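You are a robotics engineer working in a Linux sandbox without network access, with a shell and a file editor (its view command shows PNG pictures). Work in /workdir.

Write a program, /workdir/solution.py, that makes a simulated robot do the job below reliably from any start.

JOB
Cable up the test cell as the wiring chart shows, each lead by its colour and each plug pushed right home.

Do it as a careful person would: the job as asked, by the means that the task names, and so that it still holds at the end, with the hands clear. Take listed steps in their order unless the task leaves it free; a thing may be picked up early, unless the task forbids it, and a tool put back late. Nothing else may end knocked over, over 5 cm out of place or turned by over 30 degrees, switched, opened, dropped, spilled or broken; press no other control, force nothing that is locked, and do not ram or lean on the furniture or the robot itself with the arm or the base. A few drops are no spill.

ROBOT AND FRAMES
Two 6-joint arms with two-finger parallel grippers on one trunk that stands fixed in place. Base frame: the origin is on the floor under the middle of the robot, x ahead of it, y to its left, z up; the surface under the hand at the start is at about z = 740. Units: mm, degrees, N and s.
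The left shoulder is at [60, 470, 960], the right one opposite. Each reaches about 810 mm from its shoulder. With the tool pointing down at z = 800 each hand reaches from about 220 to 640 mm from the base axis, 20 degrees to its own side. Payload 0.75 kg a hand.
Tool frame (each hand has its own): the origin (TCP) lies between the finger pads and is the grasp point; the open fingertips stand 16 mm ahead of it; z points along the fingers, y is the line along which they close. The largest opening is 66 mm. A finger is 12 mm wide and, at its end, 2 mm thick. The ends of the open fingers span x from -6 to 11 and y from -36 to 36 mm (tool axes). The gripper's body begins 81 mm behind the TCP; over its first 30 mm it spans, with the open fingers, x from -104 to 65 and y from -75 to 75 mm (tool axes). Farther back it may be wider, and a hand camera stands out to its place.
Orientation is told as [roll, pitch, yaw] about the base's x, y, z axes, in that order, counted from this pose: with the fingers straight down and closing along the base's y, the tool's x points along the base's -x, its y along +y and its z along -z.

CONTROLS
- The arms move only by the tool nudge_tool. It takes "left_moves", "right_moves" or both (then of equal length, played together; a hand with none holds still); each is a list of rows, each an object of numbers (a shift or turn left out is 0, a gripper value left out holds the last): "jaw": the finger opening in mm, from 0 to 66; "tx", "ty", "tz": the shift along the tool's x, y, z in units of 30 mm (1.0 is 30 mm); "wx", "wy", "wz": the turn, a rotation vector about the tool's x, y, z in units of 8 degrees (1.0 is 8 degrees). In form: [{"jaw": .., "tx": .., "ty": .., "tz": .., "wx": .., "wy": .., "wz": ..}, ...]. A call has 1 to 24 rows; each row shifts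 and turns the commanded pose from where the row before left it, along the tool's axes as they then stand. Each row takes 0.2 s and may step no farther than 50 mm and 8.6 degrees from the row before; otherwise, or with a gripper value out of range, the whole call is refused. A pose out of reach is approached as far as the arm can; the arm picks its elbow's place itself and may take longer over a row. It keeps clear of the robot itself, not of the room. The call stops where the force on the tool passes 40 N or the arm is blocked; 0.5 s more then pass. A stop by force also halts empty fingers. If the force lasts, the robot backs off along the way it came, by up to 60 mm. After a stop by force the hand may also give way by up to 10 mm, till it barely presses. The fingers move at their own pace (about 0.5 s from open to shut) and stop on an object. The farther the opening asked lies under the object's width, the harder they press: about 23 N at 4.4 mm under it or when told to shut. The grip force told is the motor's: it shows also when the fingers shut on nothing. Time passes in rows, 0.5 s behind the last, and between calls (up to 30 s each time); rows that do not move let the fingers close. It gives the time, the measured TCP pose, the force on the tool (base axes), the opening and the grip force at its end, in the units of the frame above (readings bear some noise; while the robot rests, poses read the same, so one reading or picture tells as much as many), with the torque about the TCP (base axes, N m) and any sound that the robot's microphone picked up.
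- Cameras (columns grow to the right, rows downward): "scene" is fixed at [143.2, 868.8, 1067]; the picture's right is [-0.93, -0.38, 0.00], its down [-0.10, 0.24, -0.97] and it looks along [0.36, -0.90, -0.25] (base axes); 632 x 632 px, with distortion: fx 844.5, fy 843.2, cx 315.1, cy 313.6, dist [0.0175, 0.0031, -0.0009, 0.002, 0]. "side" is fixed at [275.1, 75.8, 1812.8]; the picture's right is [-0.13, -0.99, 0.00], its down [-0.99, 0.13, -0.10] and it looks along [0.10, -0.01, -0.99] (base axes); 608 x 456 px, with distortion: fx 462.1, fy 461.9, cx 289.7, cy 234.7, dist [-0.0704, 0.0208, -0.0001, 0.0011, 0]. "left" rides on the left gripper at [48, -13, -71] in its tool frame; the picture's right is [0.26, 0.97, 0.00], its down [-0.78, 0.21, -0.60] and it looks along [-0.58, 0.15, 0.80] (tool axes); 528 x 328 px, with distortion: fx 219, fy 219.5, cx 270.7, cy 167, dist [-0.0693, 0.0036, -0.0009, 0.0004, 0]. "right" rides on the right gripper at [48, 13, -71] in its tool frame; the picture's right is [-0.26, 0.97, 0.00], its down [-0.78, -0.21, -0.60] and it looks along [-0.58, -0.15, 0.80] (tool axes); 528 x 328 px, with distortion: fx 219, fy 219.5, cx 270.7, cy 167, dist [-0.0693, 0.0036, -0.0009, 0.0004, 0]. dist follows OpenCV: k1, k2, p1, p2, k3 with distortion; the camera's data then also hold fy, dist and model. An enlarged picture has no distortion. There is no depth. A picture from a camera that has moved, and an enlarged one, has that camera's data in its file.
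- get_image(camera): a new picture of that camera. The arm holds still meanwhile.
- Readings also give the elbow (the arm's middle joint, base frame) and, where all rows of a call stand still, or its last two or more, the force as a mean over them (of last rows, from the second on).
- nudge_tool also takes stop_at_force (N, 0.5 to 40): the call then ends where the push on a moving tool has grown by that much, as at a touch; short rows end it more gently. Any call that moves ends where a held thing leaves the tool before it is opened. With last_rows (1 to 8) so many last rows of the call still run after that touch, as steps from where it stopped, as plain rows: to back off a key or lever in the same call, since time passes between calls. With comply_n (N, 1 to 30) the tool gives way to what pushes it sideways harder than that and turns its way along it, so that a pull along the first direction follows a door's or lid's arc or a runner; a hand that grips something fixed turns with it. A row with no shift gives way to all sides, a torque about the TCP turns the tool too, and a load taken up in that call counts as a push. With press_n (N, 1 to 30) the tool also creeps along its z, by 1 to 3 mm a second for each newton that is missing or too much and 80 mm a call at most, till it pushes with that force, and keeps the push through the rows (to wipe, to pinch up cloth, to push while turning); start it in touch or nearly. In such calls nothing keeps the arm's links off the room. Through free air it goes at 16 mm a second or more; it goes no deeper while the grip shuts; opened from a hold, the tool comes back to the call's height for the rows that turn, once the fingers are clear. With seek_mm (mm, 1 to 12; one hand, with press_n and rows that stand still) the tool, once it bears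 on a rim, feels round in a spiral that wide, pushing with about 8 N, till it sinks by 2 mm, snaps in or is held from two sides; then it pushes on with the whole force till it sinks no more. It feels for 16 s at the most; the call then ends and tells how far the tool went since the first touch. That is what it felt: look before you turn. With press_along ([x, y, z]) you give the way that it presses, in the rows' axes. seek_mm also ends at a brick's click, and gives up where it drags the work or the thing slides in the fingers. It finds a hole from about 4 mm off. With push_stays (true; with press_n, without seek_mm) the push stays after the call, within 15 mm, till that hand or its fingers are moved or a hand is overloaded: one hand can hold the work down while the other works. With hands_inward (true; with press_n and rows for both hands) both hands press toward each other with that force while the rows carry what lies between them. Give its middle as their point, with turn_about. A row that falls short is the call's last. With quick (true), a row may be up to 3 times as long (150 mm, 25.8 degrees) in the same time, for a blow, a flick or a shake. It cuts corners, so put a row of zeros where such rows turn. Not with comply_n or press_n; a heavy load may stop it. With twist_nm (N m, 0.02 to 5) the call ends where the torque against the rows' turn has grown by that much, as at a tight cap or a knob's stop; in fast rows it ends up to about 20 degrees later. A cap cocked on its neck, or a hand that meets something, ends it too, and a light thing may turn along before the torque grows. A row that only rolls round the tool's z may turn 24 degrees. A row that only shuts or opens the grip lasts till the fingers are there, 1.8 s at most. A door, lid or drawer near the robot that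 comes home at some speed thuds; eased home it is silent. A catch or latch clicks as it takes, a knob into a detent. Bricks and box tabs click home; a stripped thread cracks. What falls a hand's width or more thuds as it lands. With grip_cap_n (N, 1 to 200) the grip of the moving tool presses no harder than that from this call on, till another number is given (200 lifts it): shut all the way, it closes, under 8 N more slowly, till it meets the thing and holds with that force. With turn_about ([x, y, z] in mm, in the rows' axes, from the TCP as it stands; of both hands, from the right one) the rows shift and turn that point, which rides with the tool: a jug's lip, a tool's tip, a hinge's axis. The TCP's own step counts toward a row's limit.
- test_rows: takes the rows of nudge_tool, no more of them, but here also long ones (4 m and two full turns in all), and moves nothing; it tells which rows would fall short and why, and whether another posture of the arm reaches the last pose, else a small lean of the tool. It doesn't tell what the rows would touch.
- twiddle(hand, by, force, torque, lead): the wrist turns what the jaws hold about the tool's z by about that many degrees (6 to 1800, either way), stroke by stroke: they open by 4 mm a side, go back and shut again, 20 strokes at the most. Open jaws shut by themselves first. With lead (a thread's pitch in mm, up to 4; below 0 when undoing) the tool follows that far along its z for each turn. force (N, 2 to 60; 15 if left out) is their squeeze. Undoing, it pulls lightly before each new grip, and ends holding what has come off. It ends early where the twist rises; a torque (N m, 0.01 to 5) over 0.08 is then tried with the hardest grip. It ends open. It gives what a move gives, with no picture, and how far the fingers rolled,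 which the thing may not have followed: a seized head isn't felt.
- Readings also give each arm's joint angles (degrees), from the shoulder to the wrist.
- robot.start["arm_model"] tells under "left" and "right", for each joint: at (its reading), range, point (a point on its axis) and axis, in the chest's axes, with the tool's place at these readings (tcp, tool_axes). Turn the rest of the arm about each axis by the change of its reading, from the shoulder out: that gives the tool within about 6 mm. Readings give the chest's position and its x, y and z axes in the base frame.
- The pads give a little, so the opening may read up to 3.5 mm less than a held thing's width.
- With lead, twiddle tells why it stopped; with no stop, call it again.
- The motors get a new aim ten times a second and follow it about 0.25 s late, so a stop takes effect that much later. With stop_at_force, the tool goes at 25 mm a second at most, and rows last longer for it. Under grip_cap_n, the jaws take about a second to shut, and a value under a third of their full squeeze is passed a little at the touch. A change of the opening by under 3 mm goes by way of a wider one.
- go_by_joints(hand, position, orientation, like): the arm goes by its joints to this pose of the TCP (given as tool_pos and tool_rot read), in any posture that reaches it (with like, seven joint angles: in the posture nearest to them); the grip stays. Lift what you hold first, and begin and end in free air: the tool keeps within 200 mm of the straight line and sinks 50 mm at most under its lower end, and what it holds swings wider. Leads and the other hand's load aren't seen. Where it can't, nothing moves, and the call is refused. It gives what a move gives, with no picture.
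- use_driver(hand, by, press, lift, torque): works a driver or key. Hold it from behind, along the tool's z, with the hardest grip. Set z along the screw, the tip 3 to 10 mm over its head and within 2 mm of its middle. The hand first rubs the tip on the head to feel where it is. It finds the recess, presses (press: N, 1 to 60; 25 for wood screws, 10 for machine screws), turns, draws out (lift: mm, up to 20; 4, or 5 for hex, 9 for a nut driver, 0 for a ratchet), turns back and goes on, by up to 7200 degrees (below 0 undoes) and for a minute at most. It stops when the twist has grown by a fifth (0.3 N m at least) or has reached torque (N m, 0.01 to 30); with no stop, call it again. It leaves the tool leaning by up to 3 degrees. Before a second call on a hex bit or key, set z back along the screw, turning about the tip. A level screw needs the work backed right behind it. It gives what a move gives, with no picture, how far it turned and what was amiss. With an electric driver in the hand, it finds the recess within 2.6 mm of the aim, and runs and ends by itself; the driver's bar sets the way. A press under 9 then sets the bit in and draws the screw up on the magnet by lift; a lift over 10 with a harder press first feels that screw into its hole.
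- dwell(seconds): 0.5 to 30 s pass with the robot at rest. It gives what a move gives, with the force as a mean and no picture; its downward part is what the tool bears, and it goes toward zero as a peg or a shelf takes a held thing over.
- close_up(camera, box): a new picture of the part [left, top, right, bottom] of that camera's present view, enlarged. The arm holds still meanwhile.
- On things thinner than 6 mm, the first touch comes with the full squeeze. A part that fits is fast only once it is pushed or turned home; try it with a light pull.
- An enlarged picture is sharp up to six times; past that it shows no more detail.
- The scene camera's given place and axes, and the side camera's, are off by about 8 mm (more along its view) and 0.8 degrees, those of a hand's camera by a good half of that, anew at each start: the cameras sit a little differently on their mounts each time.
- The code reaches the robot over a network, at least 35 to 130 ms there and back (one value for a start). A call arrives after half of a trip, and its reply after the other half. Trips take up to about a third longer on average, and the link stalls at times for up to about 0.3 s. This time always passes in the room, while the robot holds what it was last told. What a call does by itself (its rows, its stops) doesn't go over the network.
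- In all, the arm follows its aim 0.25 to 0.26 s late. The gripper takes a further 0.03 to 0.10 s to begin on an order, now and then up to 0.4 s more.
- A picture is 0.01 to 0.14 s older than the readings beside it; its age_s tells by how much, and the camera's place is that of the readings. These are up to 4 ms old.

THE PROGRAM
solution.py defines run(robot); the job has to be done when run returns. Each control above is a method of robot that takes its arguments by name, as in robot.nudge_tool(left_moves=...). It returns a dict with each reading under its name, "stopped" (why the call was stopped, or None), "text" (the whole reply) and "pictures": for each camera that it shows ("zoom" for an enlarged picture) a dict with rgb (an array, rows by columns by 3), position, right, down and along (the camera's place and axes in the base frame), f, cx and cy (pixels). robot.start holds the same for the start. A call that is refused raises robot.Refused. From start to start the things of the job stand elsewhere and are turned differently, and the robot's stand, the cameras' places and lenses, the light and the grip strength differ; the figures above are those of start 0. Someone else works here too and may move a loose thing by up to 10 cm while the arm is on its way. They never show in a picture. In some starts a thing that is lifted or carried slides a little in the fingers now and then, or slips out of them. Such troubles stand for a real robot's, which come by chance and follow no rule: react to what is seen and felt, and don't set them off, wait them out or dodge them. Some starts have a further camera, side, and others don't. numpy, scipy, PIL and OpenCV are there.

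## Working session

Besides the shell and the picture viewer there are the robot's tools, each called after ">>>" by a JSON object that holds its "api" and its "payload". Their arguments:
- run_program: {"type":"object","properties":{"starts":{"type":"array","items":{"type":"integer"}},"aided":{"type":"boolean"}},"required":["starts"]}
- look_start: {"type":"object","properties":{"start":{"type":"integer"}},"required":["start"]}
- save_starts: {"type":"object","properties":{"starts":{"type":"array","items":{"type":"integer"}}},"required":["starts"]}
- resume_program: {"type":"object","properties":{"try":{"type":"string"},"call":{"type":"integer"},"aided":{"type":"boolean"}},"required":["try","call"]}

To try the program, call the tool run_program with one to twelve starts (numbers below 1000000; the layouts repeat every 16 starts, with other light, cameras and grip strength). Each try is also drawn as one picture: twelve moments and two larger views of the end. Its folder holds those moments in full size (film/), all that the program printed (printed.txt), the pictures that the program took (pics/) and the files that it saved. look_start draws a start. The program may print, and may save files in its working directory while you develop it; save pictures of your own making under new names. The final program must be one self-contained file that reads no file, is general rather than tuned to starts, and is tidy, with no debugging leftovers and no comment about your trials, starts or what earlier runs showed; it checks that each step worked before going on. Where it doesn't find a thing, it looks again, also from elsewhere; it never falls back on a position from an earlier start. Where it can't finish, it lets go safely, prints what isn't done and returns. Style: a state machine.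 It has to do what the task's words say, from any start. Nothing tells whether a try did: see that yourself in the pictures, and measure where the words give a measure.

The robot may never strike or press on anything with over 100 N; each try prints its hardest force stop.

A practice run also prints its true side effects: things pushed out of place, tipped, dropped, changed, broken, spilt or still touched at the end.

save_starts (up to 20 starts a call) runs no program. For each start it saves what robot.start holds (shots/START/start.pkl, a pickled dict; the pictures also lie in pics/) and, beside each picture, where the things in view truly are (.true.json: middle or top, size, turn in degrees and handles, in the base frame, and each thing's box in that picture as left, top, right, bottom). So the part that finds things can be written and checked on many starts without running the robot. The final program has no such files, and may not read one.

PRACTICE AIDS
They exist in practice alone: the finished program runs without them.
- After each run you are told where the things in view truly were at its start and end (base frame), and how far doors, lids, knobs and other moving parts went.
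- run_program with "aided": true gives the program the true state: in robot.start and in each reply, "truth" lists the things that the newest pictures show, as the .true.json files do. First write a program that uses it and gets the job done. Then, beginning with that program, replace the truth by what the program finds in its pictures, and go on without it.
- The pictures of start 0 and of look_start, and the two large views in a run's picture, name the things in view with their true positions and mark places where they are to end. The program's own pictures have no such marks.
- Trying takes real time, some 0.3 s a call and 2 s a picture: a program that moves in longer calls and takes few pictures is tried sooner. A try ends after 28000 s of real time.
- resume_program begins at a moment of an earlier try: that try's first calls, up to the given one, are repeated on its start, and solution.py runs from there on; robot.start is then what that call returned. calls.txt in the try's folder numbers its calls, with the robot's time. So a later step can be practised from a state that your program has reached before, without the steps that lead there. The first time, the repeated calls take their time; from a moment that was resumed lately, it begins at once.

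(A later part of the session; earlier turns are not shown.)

View /workdir/v/seq167.png

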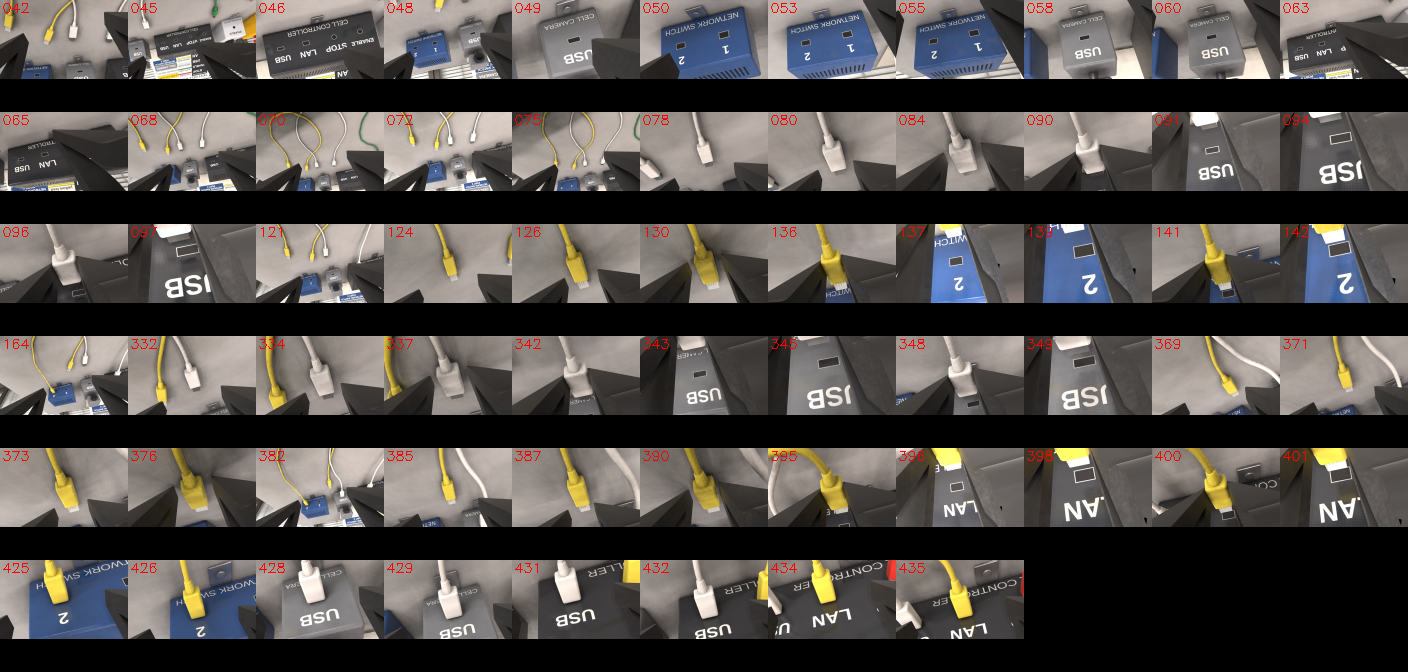

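View /workdir/v/seq162.png

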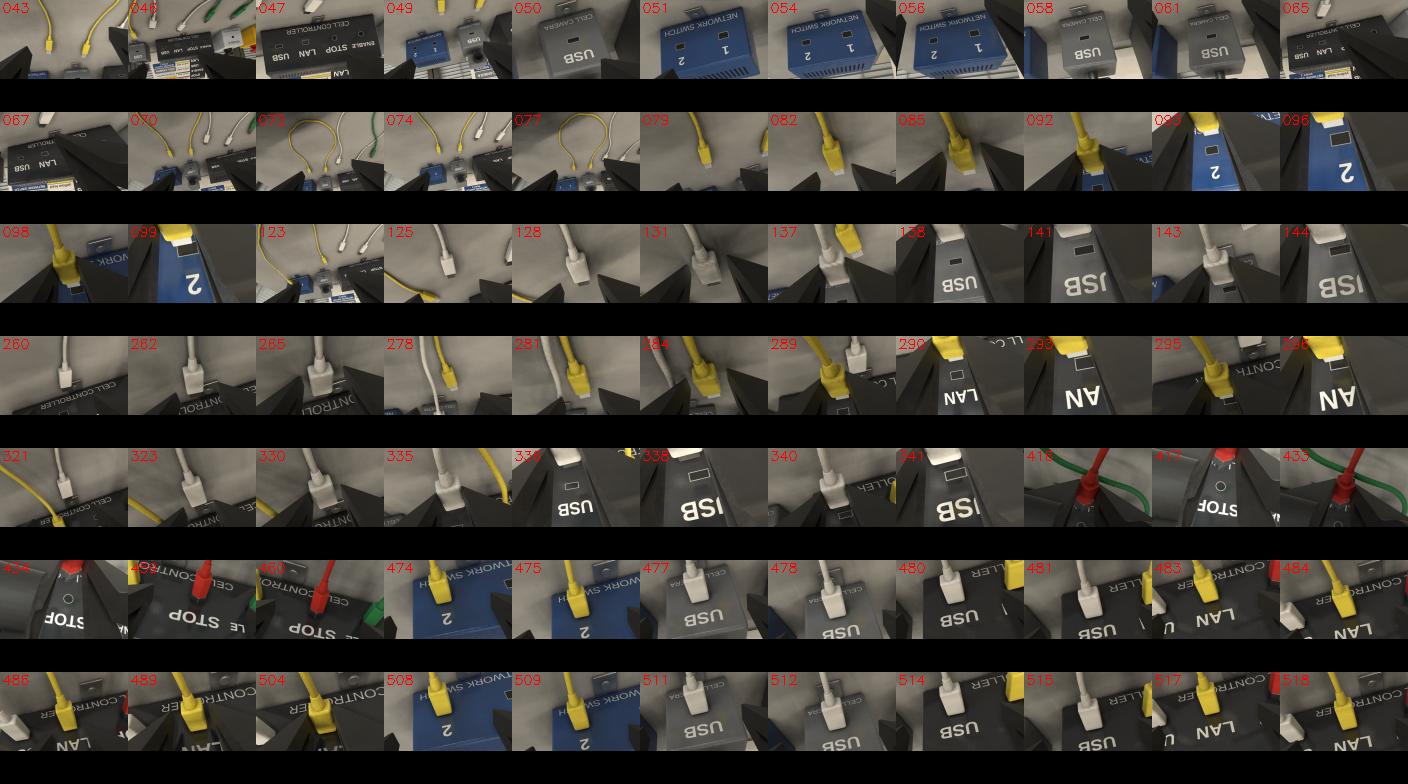

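>>> {"api": "run_program", "payload": {"starts": [172,173,174,175], "aided": false}}

```text
start 172: the program ran to its end; ended at 519 s after 392 calls; force stops 0; side effects: none; picture: runs/040_start172/film.png
truly, at the start (base frame, mm): red lead middle [300.0, 381.0, 743.0]; red plug middle [425.0, 316.0, 747.0], turned -136.0 degrees; red plug middle [360.0, 254.0, 747.0], turned -136.0 degrees; green lead middle [315.0, 101.0, 743.0]; green plug middle [441.0, 160.0, 747.0], turned -84.0 degrees; green plug middle [452.0, 71.0, 747.0], turned -84.0 degrees; white lead middle [331.0, -89.0, 743.0]; white plug middle [467.0, -56.0, 746.0], turned -95.0 degrees; white plug middle [459.0, -146.0, 746.0], turned -95.0 degrees; yellow lead middle [273.0, -262.0, 743.0]; yellow plug middle [407.0, -221.0, 746.0], turned -92.0 degrees; yellow plug middle [404.0, -311.0, 746.0], turned -92.0 degrees
truly, at the end (base frame, mm): red lead middle [421.0, 186.0, 757.0]; red plug middle [566.0, 326.0, 779.0], turned -97.0 degrees; red plug middle [522.0, 24.0, 780.0], turned -98.0 degrees; green lead middle [424.0, 178.0, 756.0]; green plug middle [548.0, 198.0, 780.0], turned -99.0 degrees; green plug middle [530.0, 79.0, 780.0], turned -98.0 degrees; white lead middle [371.0, -117.0, 755.0]; white plug middle [506.0, -89.0, 780.0], turned -98.0 degrees; white plug middle [490.0, -203.0, 780.0], turned -98.0 degrees; yellow lead middle [378.0, -188.0, 759.0]; yellow plug middle [514.0, -35.0, 780.0], turned -98.0 degrees; yellow plug middle [465.0, -378.0, 780.0], turned -98.0 degrees

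start 173: the program ran to its end; ended at 559 s after 408 calls; force stops 0; side effects: none; picture: runs/040_start173/film.png
truly, at the start (base frame, mm): red lead middle [315.0, 361.0, 743.0]; red plug middle [452.0, 333.0, 747.0], turned -120.0 degrees; red plug middle [406.0, 255.0, 747.0], turned -120.0 degrees; green lead middle [374.0, 116.0, 743.0]; green plug middle [511.0, 145.0, 747.0], turned -97.0 degrees; green plug middle [500.0, 55.0, 747.0], turned -97.0 degrees; white lead middle [334.0, -111.0, 743.0]; white plug middle [471.0, -136.0, 746.0], turned -119.0 degrees; white plug middle [428.0, -215.0, 746.0], turned -119.0 degrees; yellow lead middle [273.0, -307.0, 743.0]; yellow plug middle [407.0, -266.0, 746.0], turned -91.0 degrees; yellow plug middle [404.0, -356.0, 746.0], turned -91.0 degrees
truly, at the end (base frame, mm): red lead middle [421.0, 187.0, 757.0]; red plug middle [566.0, 326.0, 780.0], turned -98.0 degrees; red plug middle [522.0, 25.0, 780.0], turned -98.0 degrees; green lead middle [425.0, 181.0, 756.0]; green plug middle [547.0, 198.0, 780.0], turned -98.0 degrees; green plug middle [530.0, 79.0, 780.0], turned -98.0 degrees; white lead middle [371.0, -121.0, 755.0]; white plug middle [506.0, -89.0, 780.0], turned -98.0 degrees; white plug middle [490.0, -203.0, 780.0], turned -98.0 degrees; yellow lead middle [379.0, -189.0, 759.0]; yellow plug middle [514.0, -35.0, 780.0], turned -98.0 degrees; yellow plug middle [465.0, -378.0, 780.0], turned -98.0 degrees

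start 174: the program ran to its end; ended at 540 s after 396 calls; force stops 0; side effects: none; picture: runs/040_start174/film.png
truly, at the start (base frame, mm): red lead middle [390.0, 404.0, 743.0]; red plug middle [523.0, 359.0, 747.0], turned -127.0 degrees; red plug middle [468.0, 288.0, 747.0], turned -127.0 degrees; green lead middle [323.0, 175.0, 743.0]; green plug middle [447.0, 112.0, 747.0], turned -136.0 degrees; green plug middle [383.0, 49.0, 747.0], turned -136.0 degrees; white lead middle [315.0, -142.0, 743.0]; white plug middle [454.0, -125.0, 746.0], turned -102.0 degrees; white plug middle [436.0, -213.0, 746.0], turned -102.0 degrees; yellow lead middle [263.0, -332.0, 743.0]; yellow plug middle [400.0, -304.0, 746.0], turned -97.0 degrees; yellow plug middle [389.0, -393.0, 746.0], turned -97.0 degrees
truly, at the end (base frame, mm): red lead middle [424.0, 193.0, 758.0]; red plug middle [566.0, 326.0, 780.0], turned -98.0 degrees; red plug middle [523.0, 25.0, 780.0], turned -98.0 degrees; green lead middle [416.0, 169.0, 755.0]; green plug middle [547.0, 198.0, 780.0], turned -98.0 degrees; green plug middle [530.0, 79.0, 780.0], turned -98.0 degrees; white lead middle [371.0, -122.0, 755.0]; white plug middle [506.0, -89.0, 780.0], turned -98.0 degrees; white plug middle [490.0, -203.0, 780.0], turned -98.0 degrees; yellow lead middle [378.0, -188.0, 759.0]; yellow plug middle [514.0, -35.0, 780.0], turned -98.0 degrees; yellow plug middle [465.0, -378.0, 780.0], turned -98.0 degrees

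start 175: the program ran to its end; ended at 518 s after 401 calls; force stops 0; side effects: none; picture: runs/040_start175/film.png
truly, at the start (base frame, mm): red lead middle [344.0, 269.0, 744.0]; red plug middle [486.0, 280.0, 747.0], turned -102.0 degrees; red plug middle [463.0, 193.0, 747.0], turned -108.0 degrees; green lead middle [374.0, 110.0, 743.0]; green plug middle [510.0, 147.0, 747.0], turned -97.0 degrees; green plug middle [502.0, 57.0, 747.0], turned -95.0 degrees; white lead middle [342.0, -69.0, 743.0]; white plug middle [455.0, 13.0, 746.0], turned -73.0 degrees; white plug middle [482.0, -73.0, 746.0], turned -73.0 degrees; yellow lead middle [269.0, -237.0, 743.0]; yellow plug middle [409.0, -254.0, 746.0], turned -116.0 degrees; yellow plug middle [370.0, -336.0, 746.0], turned -116.0 degrees
truly, at the end (base frame, mm): red lead middle [427.0, 194.0, 758.0]; red plug middle [566.0, 326.0, 780.0], turned -98.0 degrees; red plug middle [522.0, 24.0, 780.0], turned -98.0 degrees; green lead middle [408.0, 140.0, 755.0]; green plug middle [547.0, 198.0, 780.0], turned -98.0 degrees; green plug middle [530.0, 79.0, 780.0], turned -98.0 degrees; white lead middle [368.0, -121.0, 755.0]; white plug middle [506.0, -89.0, 780.0], turned -98.0 degrees; white plug middle [490.0, -203.0, 780.0], turned -98.0 degrees; yellow lead middle [378.0, -195.0, 758.0]; yellow plug middle [514.0, -35.0, 780.0], turned -98.0 degrees; yellow plug middle [465.0, -378.0, 780.0], turned -98.0 degrees
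```

View /workdir/runs/040_start175/film.png

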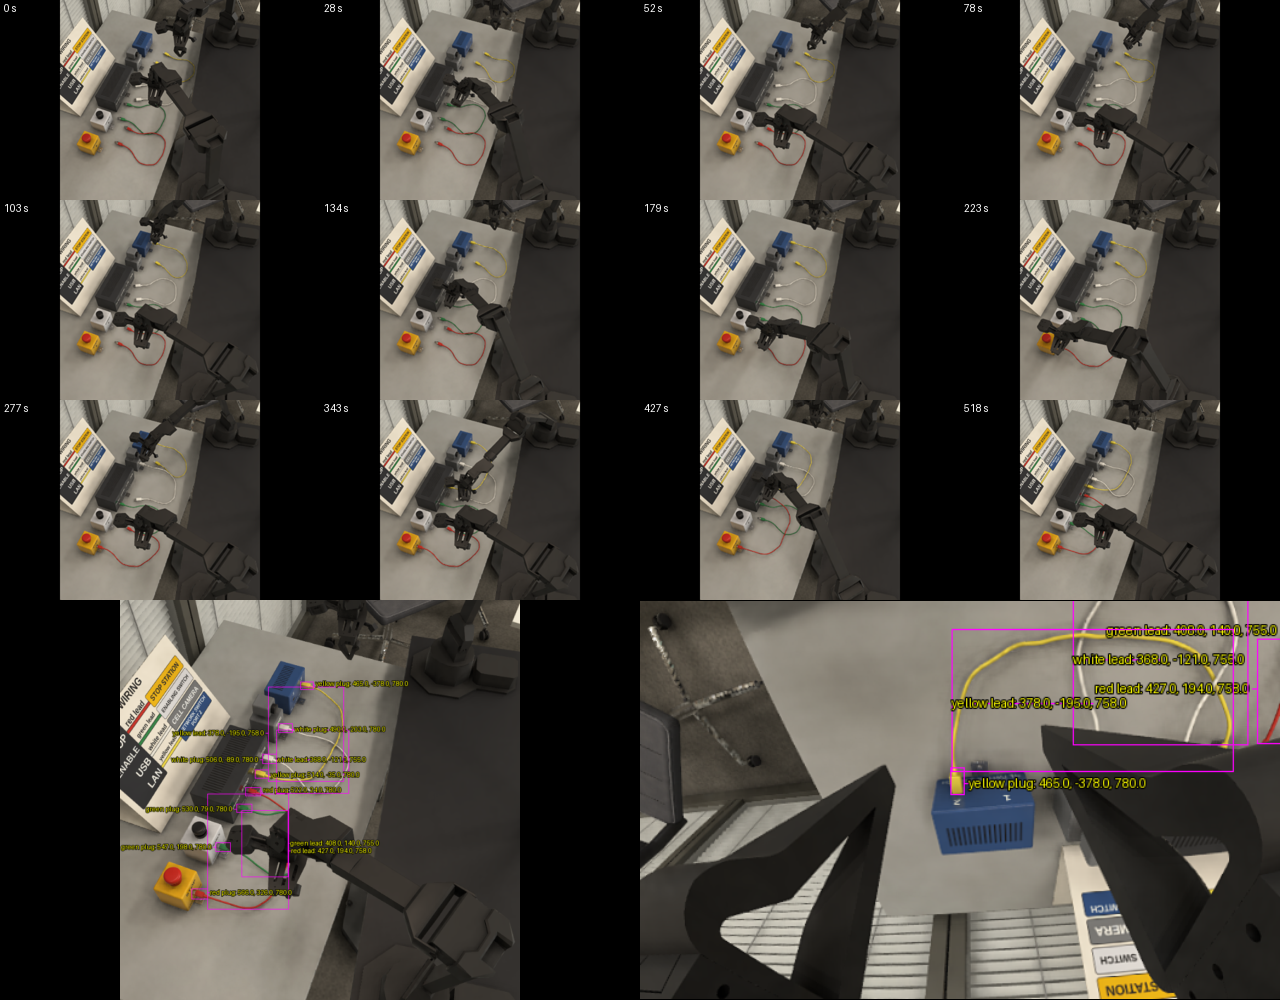

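```bash
cd /workdir && md5sum solution.py runs/039_start160/solution.py runs/040_start175/solution.py && wc -c runs/040_start*/printed.txt; grep -nE "open\(|pickle|truth|imwrite|imread|np\.load|np\.save" solution.py; grep -niE "#.*(start [0-9]|trial|earlier run|debug)" solution.py; echo checked
```

```text
091d4f9ed5c60a749653b3980af83b64  solution.py
091d4f9ed5c60a749653b3980af83b64  runs/039_start160/solution.py
091d4f9ed5c60a749653b3980af83b64  runs/040_start175/solution.py
0 runs/040_start172/printed.txt
0 runs/040_start173/printed.txt
0 runs/040_start174/printed.txt
0 runs/040_start175/printed.txt
0 total
checked
```

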